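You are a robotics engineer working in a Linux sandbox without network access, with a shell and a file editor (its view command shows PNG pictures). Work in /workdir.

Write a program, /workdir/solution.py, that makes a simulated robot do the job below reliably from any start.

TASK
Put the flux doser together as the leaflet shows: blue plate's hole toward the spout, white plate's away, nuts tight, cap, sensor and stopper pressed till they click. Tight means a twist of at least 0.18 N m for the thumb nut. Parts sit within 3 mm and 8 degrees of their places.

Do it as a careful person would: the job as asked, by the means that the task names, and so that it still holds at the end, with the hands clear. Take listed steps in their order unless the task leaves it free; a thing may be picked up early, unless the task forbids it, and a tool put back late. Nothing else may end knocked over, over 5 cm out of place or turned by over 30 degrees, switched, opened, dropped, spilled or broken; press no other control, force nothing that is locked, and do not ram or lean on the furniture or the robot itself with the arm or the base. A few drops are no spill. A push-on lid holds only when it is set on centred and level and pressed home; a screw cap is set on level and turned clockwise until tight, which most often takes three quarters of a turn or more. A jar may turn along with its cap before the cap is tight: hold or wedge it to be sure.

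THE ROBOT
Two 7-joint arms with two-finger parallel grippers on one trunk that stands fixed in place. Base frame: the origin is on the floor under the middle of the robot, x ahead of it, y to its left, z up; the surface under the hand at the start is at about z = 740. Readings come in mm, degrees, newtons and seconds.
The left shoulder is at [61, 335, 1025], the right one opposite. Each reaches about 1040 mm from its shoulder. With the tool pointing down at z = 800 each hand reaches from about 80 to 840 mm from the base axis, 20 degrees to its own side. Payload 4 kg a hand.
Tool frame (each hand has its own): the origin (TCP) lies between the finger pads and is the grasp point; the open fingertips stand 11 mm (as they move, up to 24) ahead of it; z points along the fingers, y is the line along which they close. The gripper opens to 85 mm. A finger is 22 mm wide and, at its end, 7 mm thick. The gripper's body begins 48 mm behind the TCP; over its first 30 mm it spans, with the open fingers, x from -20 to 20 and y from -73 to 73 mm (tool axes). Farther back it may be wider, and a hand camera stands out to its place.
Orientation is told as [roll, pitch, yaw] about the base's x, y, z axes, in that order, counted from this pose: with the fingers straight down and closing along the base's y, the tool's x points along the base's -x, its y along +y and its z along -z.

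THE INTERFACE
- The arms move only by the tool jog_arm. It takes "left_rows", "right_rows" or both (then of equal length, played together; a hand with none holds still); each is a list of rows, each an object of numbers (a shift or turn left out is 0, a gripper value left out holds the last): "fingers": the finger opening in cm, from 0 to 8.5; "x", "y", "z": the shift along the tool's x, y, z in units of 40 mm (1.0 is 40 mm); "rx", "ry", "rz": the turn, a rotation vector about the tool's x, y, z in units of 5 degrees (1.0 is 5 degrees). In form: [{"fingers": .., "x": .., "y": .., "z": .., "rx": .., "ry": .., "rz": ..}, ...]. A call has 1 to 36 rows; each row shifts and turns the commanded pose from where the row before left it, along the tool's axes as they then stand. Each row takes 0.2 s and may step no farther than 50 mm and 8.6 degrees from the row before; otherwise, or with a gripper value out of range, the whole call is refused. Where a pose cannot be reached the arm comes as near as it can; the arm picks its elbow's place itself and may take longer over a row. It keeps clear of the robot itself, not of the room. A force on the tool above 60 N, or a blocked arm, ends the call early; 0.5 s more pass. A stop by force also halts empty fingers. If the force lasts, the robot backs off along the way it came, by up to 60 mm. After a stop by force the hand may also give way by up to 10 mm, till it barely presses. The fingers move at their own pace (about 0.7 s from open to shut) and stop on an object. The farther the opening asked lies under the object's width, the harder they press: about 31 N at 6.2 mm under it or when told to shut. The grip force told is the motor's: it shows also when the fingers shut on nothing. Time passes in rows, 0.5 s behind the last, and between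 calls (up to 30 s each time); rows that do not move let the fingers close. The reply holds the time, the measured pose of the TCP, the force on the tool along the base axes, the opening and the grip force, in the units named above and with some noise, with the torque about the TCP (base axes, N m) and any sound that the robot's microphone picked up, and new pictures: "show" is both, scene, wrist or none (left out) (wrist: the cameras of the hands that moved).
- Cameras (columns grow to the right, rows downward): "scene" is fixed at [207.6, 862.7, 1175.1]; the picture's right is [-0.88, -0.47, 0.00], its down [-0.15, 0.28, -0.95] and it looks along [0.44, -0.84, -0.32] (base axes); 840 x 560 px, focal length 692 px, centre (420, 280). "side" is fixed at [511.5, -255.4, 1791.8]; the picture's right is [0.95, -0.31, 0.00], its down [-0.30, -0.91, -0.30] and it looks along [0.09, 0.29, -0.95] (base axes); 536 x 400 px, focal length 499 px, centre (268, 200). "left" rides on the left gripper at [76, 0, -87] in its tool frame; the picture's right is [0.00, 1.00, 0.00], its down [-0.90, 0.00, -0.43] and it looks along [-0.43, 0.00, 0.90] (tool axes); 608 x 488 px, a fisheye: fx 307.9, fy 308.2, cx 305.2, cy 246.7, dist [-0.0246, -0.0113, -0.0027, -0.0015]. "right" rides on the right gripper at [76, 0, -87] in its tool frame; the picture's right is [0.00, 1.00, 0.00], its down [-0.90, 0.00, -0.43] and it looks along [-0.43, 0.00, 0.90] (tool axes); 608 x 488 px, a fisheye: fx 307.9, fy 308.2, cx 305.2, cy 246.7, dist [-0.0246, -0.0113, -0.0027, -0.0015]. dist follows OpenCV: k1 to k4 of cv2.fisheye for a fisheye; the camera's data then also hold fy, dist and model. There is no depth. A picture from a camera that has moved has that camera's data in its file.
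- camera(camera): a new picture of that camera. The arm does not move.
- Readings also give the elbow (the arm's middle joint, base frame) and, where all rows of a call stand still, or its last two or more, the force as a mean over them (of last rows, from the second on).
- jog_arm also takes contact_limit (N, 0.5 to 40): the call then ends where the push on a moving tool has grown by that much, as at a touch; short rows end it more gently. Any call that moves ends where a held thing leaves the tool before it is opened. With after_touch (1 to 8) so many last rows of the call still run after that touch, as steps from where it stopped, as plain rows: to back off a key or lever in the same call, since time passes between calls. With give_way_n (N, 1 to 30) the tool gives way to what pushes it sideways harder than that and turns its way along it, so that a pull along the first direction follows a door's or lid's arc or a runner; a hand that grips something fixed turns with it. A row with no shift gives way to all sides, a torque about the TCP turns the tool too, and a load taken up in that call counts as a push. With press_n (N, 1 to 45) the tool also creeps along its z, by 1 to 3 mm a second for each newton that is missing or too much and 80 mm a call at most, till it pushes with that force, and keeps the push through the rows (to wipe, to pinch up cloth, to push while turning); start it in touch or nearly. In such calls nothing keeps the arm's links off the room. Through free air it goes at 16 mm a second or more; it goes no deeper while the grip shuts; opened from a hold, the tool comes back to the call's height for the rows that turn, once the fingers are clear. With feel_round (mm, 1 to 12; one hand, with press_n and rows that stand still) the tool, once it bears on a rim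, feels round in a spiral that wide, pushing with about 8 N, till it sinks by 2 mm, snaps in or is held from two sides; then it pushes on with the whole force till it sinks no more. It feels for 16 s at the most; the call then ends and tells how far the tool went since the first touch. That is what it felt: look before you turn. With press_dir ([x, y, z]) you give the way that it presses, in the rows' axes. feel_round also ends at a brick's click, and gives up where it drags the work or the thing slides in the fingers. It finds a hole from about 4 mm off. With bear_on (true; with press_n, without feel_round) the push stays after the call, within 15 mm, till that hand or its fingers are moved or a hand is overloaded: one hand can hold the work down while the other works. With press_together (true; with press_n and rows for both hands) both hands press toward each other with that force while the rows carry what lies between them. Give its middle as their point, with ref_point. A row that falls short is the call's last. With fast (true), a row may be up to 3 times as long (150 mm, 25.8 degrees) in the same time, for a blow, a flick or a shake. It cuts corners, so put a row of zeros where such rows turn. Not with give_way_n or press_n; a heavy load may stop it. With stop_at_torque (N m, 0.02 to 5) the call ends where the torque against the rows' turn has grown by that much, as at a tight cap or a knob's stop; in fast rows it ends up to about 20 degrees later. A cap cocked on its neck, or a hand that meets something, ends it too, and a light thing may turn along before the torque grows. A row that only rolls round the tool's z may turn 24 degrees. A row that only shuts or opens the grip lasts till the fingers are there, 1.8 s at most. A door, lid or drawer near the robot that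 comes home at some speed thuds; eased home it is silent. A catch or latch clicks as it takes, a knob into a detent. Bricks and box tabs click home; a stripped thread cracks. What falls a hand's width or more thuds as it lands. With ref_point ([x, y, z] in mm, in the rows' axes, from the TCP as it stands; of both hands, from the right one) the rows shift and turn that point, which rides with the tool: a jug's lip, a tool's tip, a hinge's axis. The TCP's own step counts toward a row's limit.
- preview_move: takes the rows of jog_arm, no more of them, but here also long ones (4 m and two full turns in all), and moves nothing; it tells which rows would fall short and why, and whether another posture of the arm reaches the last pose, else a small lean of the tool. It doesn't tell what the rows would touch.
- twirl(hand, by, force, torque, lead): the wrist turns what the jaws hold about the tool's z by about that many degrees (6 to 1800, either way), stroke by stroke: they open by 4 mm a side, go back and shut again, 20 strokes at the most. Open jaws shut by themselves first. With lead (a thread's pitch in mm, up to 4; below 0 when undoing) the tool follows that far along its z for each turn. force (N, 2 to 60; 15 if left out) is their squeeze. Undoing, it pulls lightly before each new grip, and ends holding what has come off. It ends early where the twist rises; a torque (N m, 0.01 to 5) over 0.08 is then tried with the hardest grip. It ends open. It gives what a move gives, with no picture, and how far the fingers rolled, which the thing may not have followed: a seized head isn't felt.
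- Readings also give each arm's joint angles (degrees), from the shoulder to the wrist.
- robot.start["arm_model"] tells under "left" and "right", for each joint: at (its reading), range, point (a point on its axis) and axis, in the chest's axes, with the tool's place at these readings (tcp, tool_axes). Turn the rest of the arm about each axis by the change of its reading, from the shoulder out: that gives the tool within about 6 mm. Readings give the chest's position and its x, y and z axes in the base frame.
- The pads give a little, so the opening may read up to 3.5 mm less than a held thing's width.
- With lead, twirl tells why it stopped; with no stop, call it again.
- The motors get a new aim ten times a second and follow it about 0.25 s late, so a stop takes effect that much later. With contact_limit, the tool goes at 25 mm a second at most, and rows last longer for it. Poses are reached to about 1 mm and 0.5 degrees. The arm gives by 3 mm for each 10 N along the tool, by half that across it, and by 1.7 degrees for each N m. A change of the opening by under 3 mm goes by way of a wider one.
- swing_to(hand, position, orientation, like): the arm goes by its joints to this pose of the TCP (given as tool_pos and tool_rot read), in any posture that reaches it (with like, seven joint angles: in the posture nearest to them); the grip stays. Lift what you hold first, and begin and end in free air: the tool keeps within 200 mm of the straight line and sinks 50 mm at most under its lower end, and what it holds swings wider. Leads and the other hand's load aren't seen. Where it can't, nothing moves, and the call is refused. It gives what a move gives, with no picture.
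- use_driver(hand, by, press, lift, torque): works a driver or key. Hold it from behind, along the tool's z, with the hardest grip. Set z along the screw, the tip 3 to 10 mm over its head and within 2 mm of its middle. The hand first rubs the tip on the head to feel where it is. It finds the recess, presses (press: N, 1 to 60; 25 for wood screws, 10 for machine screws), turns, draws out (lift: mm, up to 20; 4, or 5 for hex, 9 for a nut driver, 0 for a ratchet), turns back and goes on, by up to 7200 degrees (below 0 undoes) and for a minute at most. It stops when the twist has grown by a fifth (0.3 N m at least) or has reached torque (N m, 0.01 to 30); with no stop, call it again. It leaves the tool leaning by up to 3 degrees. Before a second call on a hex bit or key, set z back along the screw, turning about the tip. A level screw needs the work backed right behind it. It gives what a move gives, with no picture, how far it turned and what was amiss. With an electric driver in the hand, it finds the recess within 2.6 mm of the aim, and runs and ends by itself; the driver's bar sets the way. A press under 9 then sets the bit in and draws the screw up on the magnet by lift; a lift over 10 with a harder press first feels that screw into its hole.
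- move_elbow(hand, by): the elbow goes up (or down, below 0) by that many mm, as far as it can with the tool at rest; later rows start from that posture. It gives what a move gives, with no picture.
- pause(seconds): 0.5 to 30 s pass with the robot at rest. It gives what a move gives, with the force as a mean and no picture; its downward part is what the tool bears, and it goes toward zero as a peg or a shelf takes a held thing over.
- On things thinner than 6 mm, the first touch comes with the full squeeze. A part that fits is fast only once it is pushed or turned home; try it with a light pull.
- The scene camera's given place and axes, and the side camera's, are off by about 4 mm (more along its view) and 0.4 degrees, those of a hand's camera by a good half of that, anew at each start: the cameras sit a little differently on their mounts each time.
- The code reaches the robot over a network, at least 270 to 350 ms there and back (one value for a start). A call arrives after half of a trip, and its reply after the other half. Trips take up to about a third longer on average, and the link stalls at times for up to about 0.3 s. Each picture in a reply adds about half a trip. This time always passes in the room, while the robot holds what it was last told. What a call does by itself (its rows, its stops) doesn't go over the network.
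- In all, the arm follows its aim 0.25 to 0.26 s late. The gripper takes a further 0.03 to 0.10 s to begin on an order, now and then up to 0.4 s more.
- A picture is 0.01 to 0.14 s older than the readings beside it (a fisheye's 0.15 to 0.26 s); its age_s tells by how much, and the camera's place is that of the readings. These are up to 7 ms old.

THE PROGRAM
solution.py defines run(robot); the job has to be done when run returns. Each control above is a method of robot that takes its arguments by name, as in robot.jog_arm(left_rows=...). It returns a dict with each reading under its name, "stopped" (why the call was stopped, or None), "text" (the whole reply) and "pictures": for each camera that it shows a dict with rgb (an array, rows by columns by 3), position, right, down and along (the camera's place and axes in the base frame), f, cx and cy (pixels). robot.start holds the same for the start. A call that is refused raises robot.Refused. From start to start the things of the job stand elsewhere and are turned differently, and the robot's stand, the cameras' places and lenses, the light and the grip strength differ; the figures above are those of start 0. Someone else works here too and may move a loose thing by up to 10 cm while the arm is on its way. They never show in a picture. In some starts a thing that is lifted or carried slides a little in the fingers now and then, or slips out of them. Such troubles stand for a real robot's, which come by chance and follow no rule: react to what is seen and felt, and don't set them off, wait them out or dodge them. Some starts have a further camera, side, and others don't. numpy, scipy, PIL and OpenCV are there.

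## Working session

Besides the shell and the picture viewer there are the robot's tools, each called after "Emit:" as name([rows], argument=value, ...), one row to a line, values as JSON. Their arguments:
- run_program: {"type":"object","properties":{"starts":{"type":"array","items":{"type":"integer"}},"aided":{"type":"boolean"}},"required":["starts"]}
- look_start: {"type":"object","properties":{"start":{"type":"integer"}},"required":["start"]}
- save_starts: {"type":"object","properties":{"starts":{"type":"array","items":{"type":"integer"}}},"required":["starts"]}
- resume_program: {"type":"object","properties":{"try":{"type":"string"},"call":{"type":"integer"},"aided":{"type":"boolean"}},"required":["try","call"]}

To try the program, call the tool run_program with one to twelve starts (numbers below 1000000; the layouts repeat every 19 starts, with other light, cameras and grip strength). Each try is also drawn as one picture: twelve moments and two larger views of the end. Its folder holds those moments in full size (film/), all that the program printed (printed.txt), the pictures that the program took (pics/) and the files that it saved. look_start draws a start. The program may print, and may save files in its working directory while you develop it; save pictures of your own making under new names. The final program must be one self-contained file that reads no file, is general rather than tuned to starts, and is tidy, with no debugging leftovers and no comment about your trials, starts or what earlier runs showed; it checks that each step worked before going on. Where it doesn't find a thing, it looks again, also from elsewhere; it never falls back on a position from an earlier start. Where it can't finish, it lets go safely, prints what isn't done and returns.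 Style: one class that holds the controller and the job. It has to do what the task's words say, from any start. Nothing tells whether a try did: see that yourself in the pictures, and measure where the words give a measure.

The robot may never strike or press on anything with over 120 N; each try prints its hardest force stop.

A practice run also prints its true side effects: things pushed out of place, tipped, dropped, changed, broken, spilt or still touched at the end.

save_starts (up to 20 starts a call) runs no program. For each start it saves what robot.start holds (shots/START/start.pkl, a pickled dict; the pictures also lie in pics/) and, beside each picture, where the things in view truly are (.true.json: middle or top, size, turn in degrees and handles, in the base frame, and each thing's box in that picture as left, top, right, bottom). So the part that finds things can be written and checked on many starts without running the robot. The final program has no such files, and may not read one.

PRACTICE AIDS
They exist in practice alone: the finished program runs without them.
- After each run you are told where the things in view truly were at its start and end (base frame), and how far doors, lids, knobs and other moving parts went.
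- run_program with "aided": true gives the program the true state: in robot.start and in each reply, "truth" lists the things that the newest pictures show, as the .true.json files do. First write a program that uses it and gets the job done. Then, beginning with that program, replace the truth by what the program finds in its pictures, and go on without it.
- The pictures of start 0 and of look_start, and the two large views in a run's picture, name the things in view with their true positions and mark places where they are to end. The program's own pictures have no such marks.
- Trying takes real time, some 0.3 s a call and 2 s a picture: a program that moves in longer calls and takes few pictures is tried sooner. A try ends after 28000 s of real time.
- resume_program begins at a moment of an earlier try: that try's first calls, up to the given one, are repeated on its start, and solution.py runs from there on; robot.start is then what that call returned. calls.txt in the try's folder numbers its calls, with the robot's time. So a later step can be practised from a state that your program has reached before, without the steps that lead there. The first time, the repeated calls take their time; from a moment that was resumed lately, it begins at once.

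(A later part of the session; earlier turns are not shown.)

```bash
cd /workdir; cat src/a_head.py src/b_class.py
```

```text
"""Assembles the flux doser from its loose parts, in the order of the leaflet."""
import re
from collections import namedtuple

import cv2
import numpy as np
from scipy import fft
from scipy.spatial import cKDTree
from scipy.spatial.transform import Rotation

# Lengths are in mm, angles in degrees, poses are 4 x 4 matrices.
# A solid is (form, x, y, half size in x, half size in y, bottom, top) in its part's frame, whose
# origin lies in the middle of the part's underside. A flat solid is the mouth of a hole.
# A hold is (x, y, yaw, width, height of the fingertips) in the same frame. A part's entry is the
# height over its seat at which it first meets the drive.
Part = namedtuple('Part', 'solids symmetry colour holds seat entry fastening')
Grasp = namedtuple('Grasp', 'cost hand grip width pose target')
Held = namedtuple('Held', 'name hand pose width target')
View = namedtuple('View', 'hand image lens camera tool opening')


def box(length, width, low, high, x=0.0, y=0.0):
    return 'box', x, y, length / 2, width / 2, low, high


def rod(diameter, low, high, x=0.0, y=0.0, form='rod'):
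    return form, x, y, diameter / 2, diameter / 2, low, high


def hole(diameter, level, x=0.0, y=0.0):
    return rod(diameter, level, level, x, y)


def plate(thickness):
    return [box(112.1, 54.1, 0, thickness), hole(6.8, thickness, -STUD), hole(6.8, thickness, STUD)]


def across(*offsets):
    return [(x, 0, yaw, 54, 2) for x in offsets for yaw in (0, 180)]


TABLE = 740.0
STUD = 45.0
RING = 46
SIDES = {'left': 1, 'right': -1}
SHOULDER = (61, 335, 1025)
WRIST = 309.5
REACH = 728
HOME = (380, 400, 1080)
HOME_JOINTS = [-25, 12, -15, 95, 5, 72, 145]
SURVEY = ((430, 340, 985, 0), (620, 370, 985, 0), (770, 380, 1030, 20),
          (770, 130, 1030, 20), (620, 110, 985, 0), (430, 100, 985, 0))
LEANS = (0, 8, 16, 24, 32)
CAMERA = [box(34, 34, -114, -76, 86), box(70, 16, -126, -100, 55), box(90, 50, -170, -126, 45)]
TIGHT = 0.28
THREAD_PITCH = 1.0
DOWN = np.diag([-1.0, 1, -1, 1])
MOUNT_SPREAD = (2.5, 2.5, 2.5, 0.3, 0.3, 0.3)
SURE, LIKELY = 0.55, 0.36
CELL = 2.0
TABLE_GRID = np.arange(260, 1020, CELL), np.arange(-600, 640, CELL)
LEVELS = (10, 15, 30, 57)
# Hue and its tolerance, the ranges of saturation and of brightness relative to the table's, and the
# share of a part's surface that has to show the colour.
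COLOURS = {
    'grey': (0, 180, (0, 0.16), (0.5, 9), 0.4),
    'clear': (0, 180, (0, 0.16), (0.65, 1.3), 0.95),
    'black': (0, 180, (0, 0.3), (0, 0.7), 0.4),
    'white': (0, 180, (0, 0.2), (1.2, 9), 0.4),
    'blue': (221, 20, (0.3, 1), (0.4, 9), 0.4),
    'green': (148, 20, (0.3, 1), (0.4, 9), 0.4),
    'brown': (32, 8, (0.25, 0.75), (0.45, 1.7), 0.4),
    'red': (2, 9, (0.45, 1), (0.5, 9), 0.4),
    'orange': (20, 9, (0.55, 1), (0.5, 9), 0.4),
    'yellow': (50, 10, (0.55, 1), (0.8, 9), 0.4),
}
NUT = Part([rod(16, 0, 6), rod(25.9, 6, 14.8), hole(5.9, 14.8)], 0, 'black', [(0, 0, 0, 26, 5)],
           (STUD, 0, 163), 14, 'screw')
# The drive, then its parts in the leaflet's order. Sizes are those of the chamfered edges as a camera
# sees them. Seats are in the drive's frame, whose -y points to the spout.
PARTS = {
    'drive': Part([box(158.3, 108.3, 0, 10.2), box(111.2, 59.3, 10.2, 60.4), hole(9.5, 60.4, 0, -14.5),
                   rod(5.8, 60.4, 174, -STUD), rod(5.8, 60.4, 174, STUD), box(8, 8, 60.4, 106), rod(5, 106, 119)]
                  + [hole(5.7, 10.2, x, y) for x in (-68.4, 68.4) for y in (-20, 20)],
                  360, 'grey', [], (0, 0, 0), 0, None),
    'blue plate': Part(plate(9.4) + [hole(11.9, 9.4), hole(9.3, 9.4, 0, -14.5)],
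                       360, 'blue', across(-15, 15), (0, 0, 62), 115, 'rest'),
    'wheel': Part([rod(39.6, 0, 11.4), box(8.4, 8.4, 11.4, 11.4)]
                  + [hole(6.4, 11.4, x, y) for x, y in ((14.5, 0), (0, 14.5), (-14.5, 0), (0, -14.5))],
                  90, 'brown', [(0, 0, yaw, 40, 2) for yaw in range(0, 90, 15)], (0, 0, 72), 50, 'rest'),
    'housing': Part(plate(11.5) + [hole(41.8, 11.5)], 180, 'black', across(-15, 15), (0, 0, 72), 105, 'rest'),
    'white plate': Part(plate(9.4) + [hole(11.9, 9.4), hole(9.3, 9.4, 0, 14.5), hole(40.7, 15), hole(45.1, 15)],
                        360, 'white', across(0, -15, 15) + [(0, 0, yaw, RING, 11) for yaw in (60, 90, 120, 240, 270, 300)],
                        (0, 0, 84), 93, 'rest'),
    'stirrer': Part([rod(18.7, 0, 15), box(8.4, 8.4, 15, 15), box(37.7, 2.8, 0, 11.8), box(2.8, 37.7, 0, 11.8)],
                    90, 'grey', [(0, 0, 45, 25, 7.5)], (0, 0, 94), 28, 'rest'),
    'cap': Part([rod(15.5, 0, 12.5)], 0, 'red', [(0, 0, 0, 16, 3)], (0, 0, 110.5), 12, 'click'),
    'barrel': Part([rod(51.8, 0, 53.5, form='glass'), hole(46.7, 53.5)], 0, 'clear', [(0, 0, 0, 52, 26)],
                   (0, 0, 94), 32, 'rest'),
    'holder': Part(plate(12.9) + [box(31.9, 40, 0, 12.9, 0, 37.9), hole(18.7, 12.9), hole(12.5, 12.9, 0, 42)],
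                   360, 'green', across(-31, 31) + [(0, 44, yaw, 32, 2) for yaw in (90, 270)], (0, 0, 149), 28, 'rest'),
    'first nut': NUT,
    'second nut': NUT._replace(seat=(-STUD, 0, 163)),
    'stopper': Part([rod(17.4, 0, 10.5), rod(25.8, 10.5, 12.3), rod(15.1, 12.3, 28.4)], 0, 'yellow',
                    [(0, 0, 0, 16, 15.5)], (0, 0, 153), 10, 'click'),
    'sensor': Part([rod(11.8, 0, 14), rod(18.6, 14, 18.8), rod(15.9, 18.8, 49), rod(13.3, 49, 56.8)], 0, 'orange',
                   [(0, 0, 0, 18, 24)], (0, 42, 149), 16, 'click'),
}


def pose_of(position=(0, 0, 0), turn=(0, 0, 0)):
    """The pose with this position and this rotation vector."""
    pose = np.eye(4)
    pose[:3, :3] = Rotation.from_rotvec(turn, degrees=True).as_matrix()
    pose[:3, 3] = position
    return pose


def spin(yaw):
    return pose_of(turn=(0, 0, yaw))


def carry(pose, points):
    return np.asarray(points) @ pose[:3, :3].T + pose[:3, 3]


def inverse(pose):
    return np.linalg.inv(pose)


def turn_of(pose):
    return Rotation.from_matrix(pose[:3, :3]).as_rotvec(degrees=True)


def heading(vector):
    return np.degrees(np.arctan2(vector[1], vector[0]))


def wrap(angle, period=360):
    return (angle + period / 2) % period - period / 2


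def length(vector):
    return np.linalg.norm(vector, axis=-1)



def raised(pose, height):
    return pose_of((0, 0, height)) @ pose


def height_of(name):
    return max(solid[6] for solid in PARTS[name].solids)


def blend(start, end, share):
    """The pose that lies this share of the way from one pose to another."""
    change = inverse(start) @ end
    return start @ pose_of(share * change[:3, 3], share * turn_of(change))

class Assembler:
    """The robot's controller and the assembly job."""

    def __init__(self, robot):
        self.robot = robot
        self.tool, self.opening, self.joints, self.force = {}, {}, {}, {}
        self.mount = {hand: np.eye(4) for hand in SIDES}
        self.grey = {}
        self.drive = None
        self.loose = {}
        self.last_seen = {}
        self.built = []
        self.clutter = np.zeros((0, 3))
        self.leaflet = np.zeros((0, 3))
        self.held = None
        self.heard = ''
        self.read(robot.start)

    @staticmethod
    def fingertip(opening):
        """How far the fingertips stand ahead of the TCP."""
        return float(np.interp(opening, (0, 16, 26, 40, 54, 70, 85), (24.2, 24.2, 23.7, 22.3, 20, 16, 10.9)))

    def gripper(self, opening):
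        """The gripper as solids in the tool's frame."""
        tip, inner = self.fingertip(opening), opening / 2
        solids = [box(42, 84, -100, -46), rod(78, -190, -96), box(26, 34, -117, -78, -40)]
        for side in (-1, 1):
            solids += [box(24, 9, tip - 20, tip + 1, 0, side * (inner + 4)),
                       box(24, 17, tip - 40, tip - 14, 0, side * (inner + 8)),
                       box(42, 36, tip - 62, tip - 38, 0, side * (inner + 14)),
                       box(42, inner + 22, -82, tip - 58, 0, side * (inner / 2 + 21))]
        return solids
```

```bash
cd /workdir; cat src/g_job.py
```

```text
    # ---- The job ----

    def sweep(self, hand):
        """Pictures of this hand's half of the table."""
        self.use(hand)
        views, side = [], SIDES[hand]
        for x, y, z, lean in SURVEY:
            self.travel(hand, pose_of((x, side * y, z), (0, 0, side * 35)) @ pose_of(turn=(0, -lean, 0)) @ DOWN, 85)
            views.append(self.look(hand))
        self.grey[hand] = np.median([self.table_colour(view) for view in views], 0)
        return views

    def calibrate(self, hand, views):
        """Finds how the hand's camera sits on its mount, by looking at the drive from four sides."""
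        self.use(hand)
        views = [view for view in views if view.hand == hand and length(view.camera[:2, 3] - self.drive[:2, 3]) < 260]
        outward = heading(self.wrist_offset(hand, self.drive @ DOWN))
        for twist, offset in ((40, 0), (125, 30), (215, 60), (305, 0)):
            turned = pose_of(self.drive[:3, 3], (0, 0, outward + SIDES[hand] * twist))
            self.travel(hand, turned @ pose_of((offset, 0, 215)) @ DOWN)
            views.append(self.look(hand))
        self.drive, _ = self.fit(PARTS['drive'].solids, views, self.drive, (5, 5, 0, 0, 0, 3), (8, 6, 4, 2.5, 1.5),
                                 calibrate=True)

    def survey(self):
        for hand in SIDES:
            self.swing_home(hand)
        views = self.sweep('left') + self.sweep('right')
        charts = self.locate(list(PARTS), views, *TABLE_GRID)
        self.drive = self.loose.pop('drive')
        self.map_clutter(charts[10], *TABLE_GRID)
        for hand in ('right', 'left'):
            self.calibrate(hand, views)

    def search(self, name):
        """Looks for a part around where it was last seen, from two sides, then all over the table."""
        centre = self.last_seen.get(name, self.drive)
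        hand = min(SIDES, key=lambda side: length(self.wrist_offset(side, pose_of(centre[:3, 3]) @ DOWN)))
        self.use(hand)
        outward = heading(self.wrist_offset(hand, pose_of(centre[:3, 3]) @ DOWN))
        xs, ys = (np.arange(middle - 190, middle + 190, CELL) for middle in centre[:2, 3])
        views = []
        for twist in (90, 270):
            self.travel(hand, pose_of((*centre[:2, 3], TABLE + 225), (0, 0, outward + SIDES[hand] * twist)) @ DOWN, 85)
            views.append(self.look(hand))
            self.locate([name], views, xs, ys)
            if name in self.loose:
                return
        self.locate([name], views + self.sweep('left') + self.sweep('right'), *TABLE_GRID)
        if name not in self.loose:
            raise RuntimeError(f'the {name} is nowhere to be seen')

    def pick(self, name, grasp):
        """Takes a close look at a part and grips it."""
        hand = grasp.hand
        self.use(hand)
        self.travel(hand, raised(grasp.pose @ grasp.grip, 65), grasp.width + 18)
        pose, score = self.examine(name, [self.look(hand)], grasp.pose)
        self.last_seen[name] = self.loose.pop(name)
        if score < LIKELY:
            raise RuntimeError(f'the {name} is not where it was')
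        if abs(turn_of(inverse(grasp.pose) @ pose)[2]) > 20 or length(pose[:3, 3] - grasp.pose[:3, 3]) > 12:
            self.loose[name] = pose
            raise RuntimeError(f'the {name} lies differently than it seemed')
        tool = pose @ grasp.grip
        self.follow(hand, [self.within_reach(hand, raised(tool, 45)), tool], 10, contact_limit=5)
        if self.tool[hand][2, 3] > tool[2, 3] + 3:
            tips = [(0, side * (self.opening[hand] / 2 + 12), 10) for side in (-1, 1)]
            self.clutter = np.vstack([self.clutter, carry(tool, tips)])
            raise RuntimeError(f'something is in the way at the {name}')
        self.jog(hand, [{'fingers': 0}])
        if abs(self.opening[hand] - grasp.width) > 4:
            raise RuntimeError(f'the fingers missed the {name}')
        held = inverse(self.tool[hand]) @ pose
        held[1, 3] = inverse(grasp.grip)[1, 3]
        self.held = Held(name, hand, held, self.opening[hand], grasp.target)

    def measure_held(self, view):
        """Finds how the held part sits between the fingers; it may have slid or tipped there."""
        part, pose = PARTS[self.held.name], view.tool @ self.held.pose
        turn = 3 if part.symmetry else 0
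        best = self.fit(part.solids, [view], pose, (2, 0.5, 0.3, 0, 0, turn), (4, 2.5, 1.5), view.tool)
        if best[1] < 0.62:
            pads = view.tool @ pose_of((0, 0, self.fingertip(self.held.width) - 4))
            guesses = [pads @ pose_of((x, 0, z), (0, tip, 0)) @ inverse(pads) @ pose for x, z, tip in
                       ((0, 0, 0), (0, 4, 0), (0, 8, 0), (4, 2, 0), (-4, 2, 0), (0, 2, 10), (0, 2, -10))]
            pose, share = max((self.fit(part.solids, [view], guess, (3, 0.5, 3, 0.3, 5, turn), (8, 4, 2.5, 1.5), view.tool)
                               for guess in guesses), key=lambda result: result[1])
            if share > best[1] + 0.12:
                best = pose, share
        self.held = self.held._replace(pose=inverse(view.tool) @ best[0])

    def let_go(self, hand, level):
        """Opens the fingers a little and draws the hand up."""
        opening = self.held.width + 10 if self.held else None
        self.held = None
        self.go_to_level(hand, max(level, self.tool[hand][2, 3] + 25), step=30, opening=opening)

    def set_down(self, place):
        """Stands the held part on the table."""
        name, hand = self.held.name, self.held.hand
        self.travel(hand, raised(place @ inverse(self.held.pose), 30))
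        self.measure_held(self.look(hand))
        tool = place @ inverse(self.held.pose)
        self.follow(hand, [raised(tool, 15), raised(tool, -6)], 4, contact_limit=3)
        self.loose[name] = raised(place, 0)
        self.let_go(hand, self.tool[hand][2, 3] + 65)

    def fetch(self, name):
        """Takes a part in a hand that can mount it, by way of a nearer spot if need be."""
        if name not in self.loose:
            self.search(name)
        grasp = self.plan(name, self.loose[name])
        if grasp is None:
            relay = self.plan_relay(name, self.loose[name])
            if relay is None:
                raise RuntimeError(f'the {name} is out of reach')
            self.pick(name, relay)
            self.set_down(relay.target)
            grasp = self.plan(name, self.loose[name])
        self.pick(name, grasp)

    def aim(self):
        """Brings the held part over its seat; returns the tool's pose for the part to be home."""
        name, hand = self.held.name, self.held.hand
        seat = inverse(self.drive) @ self.held.target
        self.travel(hand, raised(self.held.target @ inverse(self.held.pose), PARTS[name].entry + 16))
        view = self.look(hand)
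        self.measure_held(view)
        screen = PARTS[name].solids, view.tool @ self.held.pose
        drive, share = self.fit(self.assembly(), [view], self.drive, (1, 1, 0, 0, 0, 0.3), (3, 2, 1.5), screens=[screen])
        if share < 0.4:
            drive = self.drive
        return drive @ seat @ inverse(self.held.pose)

    def lower(self, home, stop):
        """Lowers the held part, feeling it past every rim that it catches on, till it is within stop of home."""
        hand, entry = self.held.hand, PARTS[self.held.name].entry
        approach = [self.within_reach(hand, raised(home, entry + 6)), raised(home, entry + 2)]
        for _ in range(4):
            before = self.tool[hand][2, 3]
            bottom = pose_of((*self.tool[hand][:2, 3], home[2, 3] - 4)) @ pose_of(turn=turn_of(home))
            self.follow(hand, approach + [raised(home, -4)] if approach else [bottom], 5, contact_limit=7)
            if self.tool[hand][2, 3] - home[2, 3] > stop:
                self.jog(hand, [{}] * 3, press_n=10, feel_round=3)
            if self.tool[hand][2, 3] - home[2, 3] <= stop:
                return
            if not approach and self.tool[hand][2, 3] > before - 2:
                break
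            approach = []
        raise RuntimeError(f'the {self.held.name} does not go in')

    def press_till_click(self, home):
        hand = self.held.hand
        for force in (16, 24, 32):
            if re.search('heard:.*(snap|click)', self.heard):
                break
            self.jog(hand, [{}] * 5, press_n=force)
        if not re.search('heard:.*(snap|click)', self.heard):
            raise RuntimeError(f'the {self.held.name} did not click')

    def screw_down(self, name, hand, home):
        """Runs a nut down its stud in long strokes of the wrist, then tightens it."""
        self.held = None
        centred = pose_of((*self.seat_of(name)[:2, 3], self.tool[hand][2, 3]), (0, 0, self.attitude(hand, home)[1])) @ DOWN
        self.follow(hand, [centred], opening=35)
        for _ in range(8):
            spare = 150 - SIDES[hand] * self.joints[hand][6]
            forth = [{'rz': 4.7, 'z': THREAD_PITCH * 23.5 / 360 / 40}] * max(0, int(spare / 23.5))
            if self.jog(hand, [{'fingers': 2.3}] + forth, stop_at_torque=0.12):
                break
            self.jog(hand, [{'fingers': 3.5}] + [{'rz': -4.7}] * 12)
        for _ in range(4):
            reply = self.read(self.robot.twirl(hand=hand, by=900, torque=TIGHT, lead=THREAD_PITCH))
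            if 'torque asked for' in reply['text']:
                return
        raise RuntimeError(f'the {name} does not get tight')

    def is_seated(self, name, hand):
        """Whether a picture shows the part on its seat."""
        part = PARTS[name]
        screens = [(self.assembly(), self.drive)]
        _, share = self.fit(part.solids, [self.look(hand)], self.seat_of(name), (1, 1, 0.5, 0, 0, 2), (3, 2, 1.5))
        return share > 0.2

    def mount_held(self):
        """Puts the held part on its seat and makes it fast."""
        name, hand = self.held.name, self.held.hand
        fastening = PARTS[name].fastening
        home = self.aim()
        self.heard = ''
        self.lower(home, {'rest': 3, 'click': 5, 'screw': 9}[fastening])
        if fastening == 'click':
            self.press_till_click(home)
        if fastening == 'screw':
            self.screw_down(name, hand, home)
        self.let_go(hand, TABLE + 210)
        self.last_seen[name] = self.seat_of(name)
        if not self.is_seated(name, hand):
            raise RuntimeError(f'the {name} does not show on its seat')
        self.built.append(name)

    def back_off(self):
        """After a trouble, frees the hands and lifts them clear."""
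        for hand in SIDES:
            tool = self.tool[hand]
            if tool[2, 3] < TABLE + 210:
                holding = self.held and self.held.hand == hand
                near_drive = length(tool[:2, 3] - self.drive[:2, 3]) < 90
                level = TABLE + 215 if near_drive else max(tool[2, 3], TABLE + 95)
                self.go_to_level(hand, level, step=15, opening=None if holding else self.opening[hand] + 6)

    def install(self, name):
        """Mounts one part, trying again after troubles; returns whether it is in place."""
        for attempt in range(8):
            try:
                if attempt:
                    self.back_off()
                if not self.held:
                    self.fetch(name)
                self.mount_held()
                return True
            except (RuntimeError, self.robot.Refused) as trouble:
                print(f'Trouble: {trouble}.')
        return False
```

```bash
cd /workdir; cat src/e_move.py src/f_plan.py; cat dev.py x1.py
```

```text
    # ---- Moving ----

    def read(self, reply):
        self.heard += reply['text']
        for hand in SIDES:
            if f'{hand}_tool_pos' in reply:
                tool = pose_of(reply[f'{hand}_tool_pos'])
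                tool[:3, :3] = Rotation.from_euler('xyz', reply[f'{hand}_tool_rot'], degrees=True).as_matrix()
                self.tool[hand] = tool @ DOWN
                self.opening[hand] = reply[f'{hand}_width']
                self.joints[hand] = reply[f'{hand}_joint angles']
                self.force[hand] = np.array(reply[f'{hand}_contact_force'], float)
        return reply

    def look(self, hand):
        picture = self.read(self.robot.camera(camera=hand))['pictures'][hand]
        return self.view_of(hand, picture, self.tool[hand], self.opening[hand])

    def jog(self, hand, rows, **options):
        """Plays any number of rows; returns why they were stopped, or None."""
        for first in range(0, len(rows), 36):
            reply = self.read(self.robot.jog_arm(**{f'{hand}_rows': rows[first:first + 36]}, **options))
            if self.held and self.opening[self.held.hand] < self.held.width - 4:
                name, self.held = self.held.name, None
                self.last_seen[name] = self.tool[hand]
                raise RuntimeError(f'the {name} slipped out of the fingers')
            if reply['stopped']:
                return reply['stopped']
        return None

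    def follow(self, hand, poses, step=45, opening=None, **options):
        """Sets the fingers if told to, then leads the tool through these poses, easing it in and out."""
        stations = [self.tool[hand]]
        for pose in poses:
            here = stations[-1]
            count = int(max(length(pose[:3, 3] - here[:3, 3]) / step, length(turn_of(inverse(here) @ pose)) / 8)) + 1
            stations += [blend(here, pose, (i + 1) / count) for i in range(count)]
        if not options:
            stations.insert(1, blend(*stations[:2], 0.3))
            stations.insert(-1, blend(*stations[-2:], 0.75))
        rows = [] if opening is None else [{'fingers': min(opening, 85) / 10}]
        for before, after in zip(stations, stations[1:]):
            change = inverse(before) @ after
            rows.append(dict(zip(('x', 'y', 'z', 'rx', 'ry', 'rz'), [*change[:3, 3] / 40, *turn_of(change) / 5])))
        return self.jog(hand, [{key: float(value) for key, value in row.items()} for row in rows], **options)

    def go_to_level(self, hand, level, **options):
        """Moves the tool straight up or down."""
        tool = self.tool[hand]
        return self.follow(hand, [self.within_reach(hand, raised(tool, level - tool[2, 3]))], **options)

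    @staticmethod
    def wrist_offset(hand, tool):
        """From the shoulder to the wrist."""
        return tool[:3, 3] - WRIST * tool[:3, 2] - np.multiply(SHOULDER, (1, SIDES[hand], 1))

    def within_reach(self, hand, tool):
        """The pose, drawn level toward the shoulder as far as it is out of reach."""
        offset = self.wrist_offset(hand, tool)
        spare = np.sqrt(max(REACH ** 2 - offset[2] ** 2, 0)) / length(offset[:2]) - 1
        return pose_of((*(offset[:2] * min(spare, 0)), 0)) @ tool

    def attitude(self, hand, tool):
        """The tool's lean (a rotation vector), its yaw, and the wrist's twist from one end of its range."""
        axis = np.cross((0, 0, -1), tool[:3, 2])
        lean = axis / (length(axis) + 1e-12) * np.degrees(np.arctan2(length(axis), -tool[2, 2]))
        yaw = heading((pose_of(turn=-lean) @ tool)[:3, 1]) - 90
        return lean, yaw, SIDES[hand] * (yaw - heading(self.wrist_offset(hand, tool))) % 360

    def travel(self, hand, target, opening=None):
        """Goes to a pose over the top of everything in the way, turning the way that the wrist allows."""
        start, target = self.tool[hand], self.within_reach(hand, target)
        (lean, yaw, twist), (new_lean, _, new_twist) = self.attitude(hand, start), self.attitude(hand, target)
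        twist += 360 * round((180 - self.joints[hand][6] - twist) / 360)
        if abs(wrap(new_twist - twist)) < 25 and -15 < twist + wrap(new_twist - twist) < 375:
            new_twist = twist + wrap(new_twist - twist)
        turn = (SIDES[hand] * (new_twist - twist)
                + wrap(heading(self.wrist_offset(hand, target)) - heading(self.wrist_offset(hand, start))))
        distance = length(target[:2, 3] - start[:2, 3])
        shares = np.linspace(0, 1, int(max(distance / 35, np.hypot(turn, length(new_lean - lean)) / 7.5)) + 2)
        path = [pose_of(start[:3, 3] + share * (target[:3, 3] - start[:3, 3]), lean + share * (new_lean - lean))
                @ spin(yaw + share * turn) @ DOWN for share in shares]
        points = np.vstack([self.known_points(), self.leaflet])
        hang = max(25, length(self.held.pose[:3, 3]) + 4 if self.held else 0)
        needed = np.array([points[length(points[:, :2] - pose[:2, 3]) < 125, 2].max(initial=TABLE + 58) + hang + 9
                           for pose in path])
        needed[0], needed[-1] = max(needed[0], start[2, 3]), max(needed[-1], target[2, 3])
        needed = np.minimum(np.maximum.accumulate(needed), np.maximum.accumulate(needed[::-1])[::-1])
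        needed = (needed[None] - 28 * np.abs(np.arange(len(path))[:, None] - np.arange(len(path)))).max(1)
        path = [self.within_reach(hand, raised(pose, z - pose[2, 3])) for pose, z in zip(path, needed)]
        if distance < 12 and abs(turn) < 12:
            path = []
        if abs(self.opening[hand] - (opening or 0)) < 3:
            opening = None
        if self.follow(hand, path + [target], opening=opening) or length(self.tool[hand][:3, 3] - target[:3, 3]) > 15:
            raise RuntimeError(f'the {hand} hand was held up on its way')

    def swing_home(self, hand):
        side = SIDES[hand]
        self.read(self.robot.swing_to(hand=hand, position=[HOME[0], side * HOME[1], HOME[2]],
                                      orientation=[0, 0, side * 45], like=HOME_JOINTS))

    def park(self, hand):
        """Takes a hand out of the other's way and gives its arm the usual posture."""
        home = pose_of(np.multiply(HOME, (1, SIDES[hand], 1)), (0, 0, SIDES[hand] * 45)) @ DOWN
        if length(self.tool[hand][:3, 3] - home[:3, 3]) > 20:
            self.travel(hand, home)
        if np.abs(np.subtract(self.joints[hand], HOME_JOINTS)).max() > 30:
            self.swing_home(hand)

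    def use(self, hand):
        """Makes room for this hand."""
        for other in SIDES:
            if other != hand or abs(self.joints[hand][2]) > 65:
                self.park(other)

    # ---- Planning grasps ----

    def assembly(self):
        """The drive with all that sits on it, as solids in the drive's frame."""
        return [(form, x + seat[0], y + seat[1], half_x, half_y, low + seat[2], high + seat[2])
                for name in ['drive'] + self.built for seat in [PARTS[name].seat]
                for form, x, y, half_x, half_y, low, high in PARTS[name].solids]

    def known_points(self, but=None):
        """Points all over the drive and the loose parts."""
        things = [(PARTS[name].solids, pose) for name, pose in self.loose.items() if name != but]
        things += [] if self.drive is None else [(self.assembly(), self.drive)]
        return np.vstack([np.zeros((0, 3))] + [carry(pose, self.surface(solids, 6)) for solids, pose in things])

    def clearance(self, tool, opening, points):
        """How near the gripper comes to those of the points that stand above its fingertips."""
        floor = (tool @ pose_of((0, 0, self.fingertip(opening))))[2, 3] - 11 * abs(tool[2, 0])
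        local = carry(inverse(tool), points[(points[:, 2] > floor) & (length(points[:, :2] - tool[:2, 3]) < 190)])
        nearest = 30.0
        for form, x, y, half_x, half_y, low, high in self.gripper(opening) + CAMERA:
            outside = np.abs(local - (x, y, (low + high) / 2))
            if form == 'rod':
                outside[:, 0], outside[:, 1] = length(outside[:, :2]), 0
            outside -= (half_x, half_y, (high - low) / 2)
            nearest = (length(np.maximum(outside, 0)) + np.minimum(outside.max(1), 0)).min(initial=nearest)
        return nearest

    def stance_cost(self, hand, tool, opening, points, headroom):
        """How awkward a tool pose is; infinite if it is out of reach or the gripper doesn't fit there."""
        stretch = length(self.wrist_offset(hand, raised(tool, headroom)))
        if stretch > REACH or length(self.wrist_offset(hand, tool)[:2]) < 230:
            return np.inf
        room = self.clearance(tool, opening, points)
        if room < 1:
            return np.inf
        twist = abs(self.attitude(hand, tool)[2] - 180)
        return (max(0, stretch - 690) / 6 + twist / 100 + max(0, twist - 150) / 3 + 2 * max(0, 10 - room)
                + max(0, 10 - self.clearance(tool, opening, self.clutter)))

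    def grips(self, name):
        """The ways to hold a part: the tool's pose in the part's frame, the width there, and a cost."""
        return [(pose_of((x, y, tips + 11 * np.sin(np.radians(lean))), (0, 0, yaw)) @ DOWN
                 @ pose_of(turn=(0, lean, 0)) @ pose_of((0, 0, -self.fingertip(width))), width,
                 lean + np.hypot(x, y) / 10 + 10 * (width == RING))
                for x, y, yaw, width, tips in PARTS[name].holds for lean in LEANS]

    @staticmethod
    def variants(name, pose):
        """All poses in which a part looks as it does in this one."""
        return [pose @ spin(yaw) for yaw in range(0, 360, PARTS[name].symmetry or 15)]

    def best_stance(self, hand, grip, opening, poses, points, headroom):
        return min(((self.stance_cost(hand, pose @ grip, opening, points, headroom), pose) for pose in poses),
                   key=lambda option: option[0])

    def seat_of(self, name):
        return self.drive @ pose_of(PARTS[name].seat)

    def plan(self, name, pose):
        """The best grasp with which one hand can take a part from this pose to its seat, or None."""
        part, points = PARTS[name], np.vstack([self.known_points(name), self.leaflet])
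        best = Grasp(np.inf, *[None] * 5)
        for grip, width, cost in sorted(self.grips(name), key=lambda option: option[2]):
            upright = -grip[2, 2] > np.cos(np.radians(1 if part.fastening == 'screw' else 10))
            for hand in SIDES if upright and cost < best.cost and width != RING else ():
                picking, start = self.best_stance(hand, grip, width + 18, self.variants(name, pose), points, 15)
                if cost + picking < best.cost:
                    placing, seat = self.best_stance(hand, grip, width + 10, self.variants(name, self.seat_of(name)),
                                                     points, part.entry + 10)
                    if cost + picking + placing < best.cost:
                        best = Grasp(cost + picking + placing, hand, grip, width, start, seat)
        return best if best.hand else None

    def free_place(self, name, hand, grip, width, near):
        """A pose on a bare spot of the table where this hand can stand a part to be taken to its seat."""
        points = np.vstack([self.known_points(name), self.leaflet])
        spots = np.mgrid[380:740:15, -300:301:15].reshape(2, -1).T
        radius = length(self.surface(PARTS[name].solids, 10)[:, :2]).max()
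        room = cKDTree(np.vstack([points, self.clutter])[:, :2]).query(spots)[0] - radius
        stretch = {side: length(spots - np.multiply(SHOULDER[:2], (1, sign))) for side, sign in SIDES.items()}
        builder = min(SIDES, key=lambda side: length(self.wrist_offset(side, self.seat_of(name) @ DOWN)))
        usable = (room > 15) & (np.maximum(stretch[hand], stretch[builder]) < 690)
        cost = length(spots - near[:2, 3]) + 8 * np.maximum(0, 55 - room)
        for spot in spots[usable][np.argsort(cost[usable])][:30]:
            poses = [pose_of((*spot, TABLE), (0, 0, yaw)) for yaw in range(0, 360, 15)]
            costs = [self.stance_cost(hand, pose @ grip, width + 18, points, 60)
                     + length(turn_of(inverse(near) @ pose)) / 30 for pose in poses]
            if min(costs) < 25 and self.plan(name, poses[np.argmin(costs)]):
                return poses[np.argmin(costs)]
        return None

    def plan_relay(self, name, pose):
        """A grasp that takes a part to a spot from where it can be mounted, or None."""
        points = np.vstack([self.known_points(name), self.leaflet])
        options = []
        for grip, width, cost in self.grips(name):
            for hand in SIDES:
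                picking, start = self.best_stance(hand, grip, width + 18, self.variants(name, pose), points, 15)
                if picking < np.inf:
                    options.append(Grasp(cost + picking, hand, grip, width, start, None))
        for grasp in sorted(options, key=lambda option: option.cost)[:4]:
            place = self.free_place(name, grasp.hand, grasp.grip, grasp.width, grasp.pose)
            if place is not None:
                return grasp._replace(target=place)
        return None


# ======== development harness ========
import pickle, os, time as _time, traceback, sys
np.set_printoptions(suppress=True, precision=2, linewidth=200)
LOG = open('log.txt', 'w')
def log(*a): _print(*a, file=LOG, flush=True)
_print = print
def print(*a, **k):
    if 'file' not in k: log('!!', *a)
    _print(*a, **k)
def p6(T): return np.r_[T[:3, 3], turn_of(T)]
def t6(T): return np.r_[T[:3, 3], Rotation.from_matrix((T @ DOWN)[:3, :3]).as_euler('xyz', degrees=True)]
class Spy:
    def __init__(s, robot, n=0): s.r = robot; s.start = robot.start; s.Refused = robot.Refused; s.n = n; s.last = None; s.told = 0
    def __getattr__(s, k):
        f = getattr(s.r, k)
        def g(**a):
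            r = f(**a); s.n += 1; s.last = r
            h = a.get('hand') or a.get('camera') or ('left' if 'left_rows' in a else 'right')
            b = {x: (len(v) if x.endswith('rows') else v) for x, v in a.items() if x not in ('hand', 'like', 'position', 'orientation')}
            known = [l for l in r.get('text', '').split('\n') if l.strip() and not l.startswith(('left_', 'right_', 'time', 'chest', 'left joints', 'right joints', 'truth', 'stops so'))]
            txt = ' | '.join(known)
            if 'the force on the tool changed by as much' in txt and not s.told: s.told = 1
            elif 'the force on the tool changed by as much' in txt: txt = txt.split('stopped in')[0] + 'TOUCH ' + txt.split('stopped in row ')[1][:2]
            if h + '_tool_pos' in r and k != 'camera':
                F = np.array(r[h + '_contact_force'])
                log('#%d' % s.n, int(r['time']), k[:3], h[0], *['%s=%s' % (x[-4:], v) for x, v in b.items()], *r[h + '_tool_pos'], '/', *r[h + '_tool_rot'], *(['F', *F, 'T', *r[h + '_wrist_torque']] if length(F) > 2.5 else []), 'w%s' % r[h + '_width'], txt[:500])
            elif k != 'camera': log('#%d' % s.n, k, h, txt)
            return r
        return g
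class Dev(Assembler):
    nv = 0
    def look(s, hand):
        v = Assembler.look(s, hand); s.nv += 1
        pickle.dump((tuple(v), s.mount, s.grey, s.drive, s.built, s.held and tuple(s.held), s.loose), open('v%03d.pkl' % s.robot.n, 'wb')); return v
    def fit(s, solids, views, pose, *a, **k):
        r = Assembler.fit(s, solids, views, pose, *a, **k)
        if len(views) == 1 or k.get('calibrate'):
            ax = k.get('axes'); d = inverse(pose) @ r[0]
            if ax is not None: R = inverse(ax)[:3, :3] @ pose[:3, :3]; d6 = np.r_[R @ d[:3, 3], R @ turn_of(d)]
            else: d6 = p6(d)
            log('   fit@%d' % s.robot.n, len(solids), 'held' if ax is not None else '', d6, round(r[1], 2), p6(s.mount[views[0].hand]) if k.get('calibrate') else '')
        return r
    def pick(s, name, g):
        log('== pick', name, round(g.cost, 1), g.hand, t6(g.grip), 'at', g.pose[:3, 3], 'to', g.target[:3, 3]); return Assembler.pick(s, name, g)
    def aim(s):
        home = Assembler.aim(s); log('   home', t6(home), 'held', t6(inverse(s.held.pose))); return home
    def checkpoint(s, tag):
        pickle.dump({k: v for k, v in s.__dict__.items() if k not in ('robot', 'held', 'heard')}, open('state_%d.pkl' % s.robot.n, 'wb')); log('CHECKPOINT', tag, s.robot.n)
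def make(robot, resume=None):
    A = Dev(Spy(robot, int(resume.split('_')[-1][:-4]) if resume else 0))
    if resume:
        A.__dict__.update(pickle.load(open(resume, 'rb'))); A.read(robot.start)
    return A
def run(robot):
    A = make(robot); t0 = _time.time()
    try:
        A.survey(); A.checkpoint('survey')
        for name in list(PARTS)[1:]:
            if not A.install(name): print('FAILED', name); break
            A.checkpoint('%s real %d' % (name, _time.time() - t0))
        for h in SIDES: A.park(h)
    except Exception: traceback.print_exc(file=sys.stdout)
```

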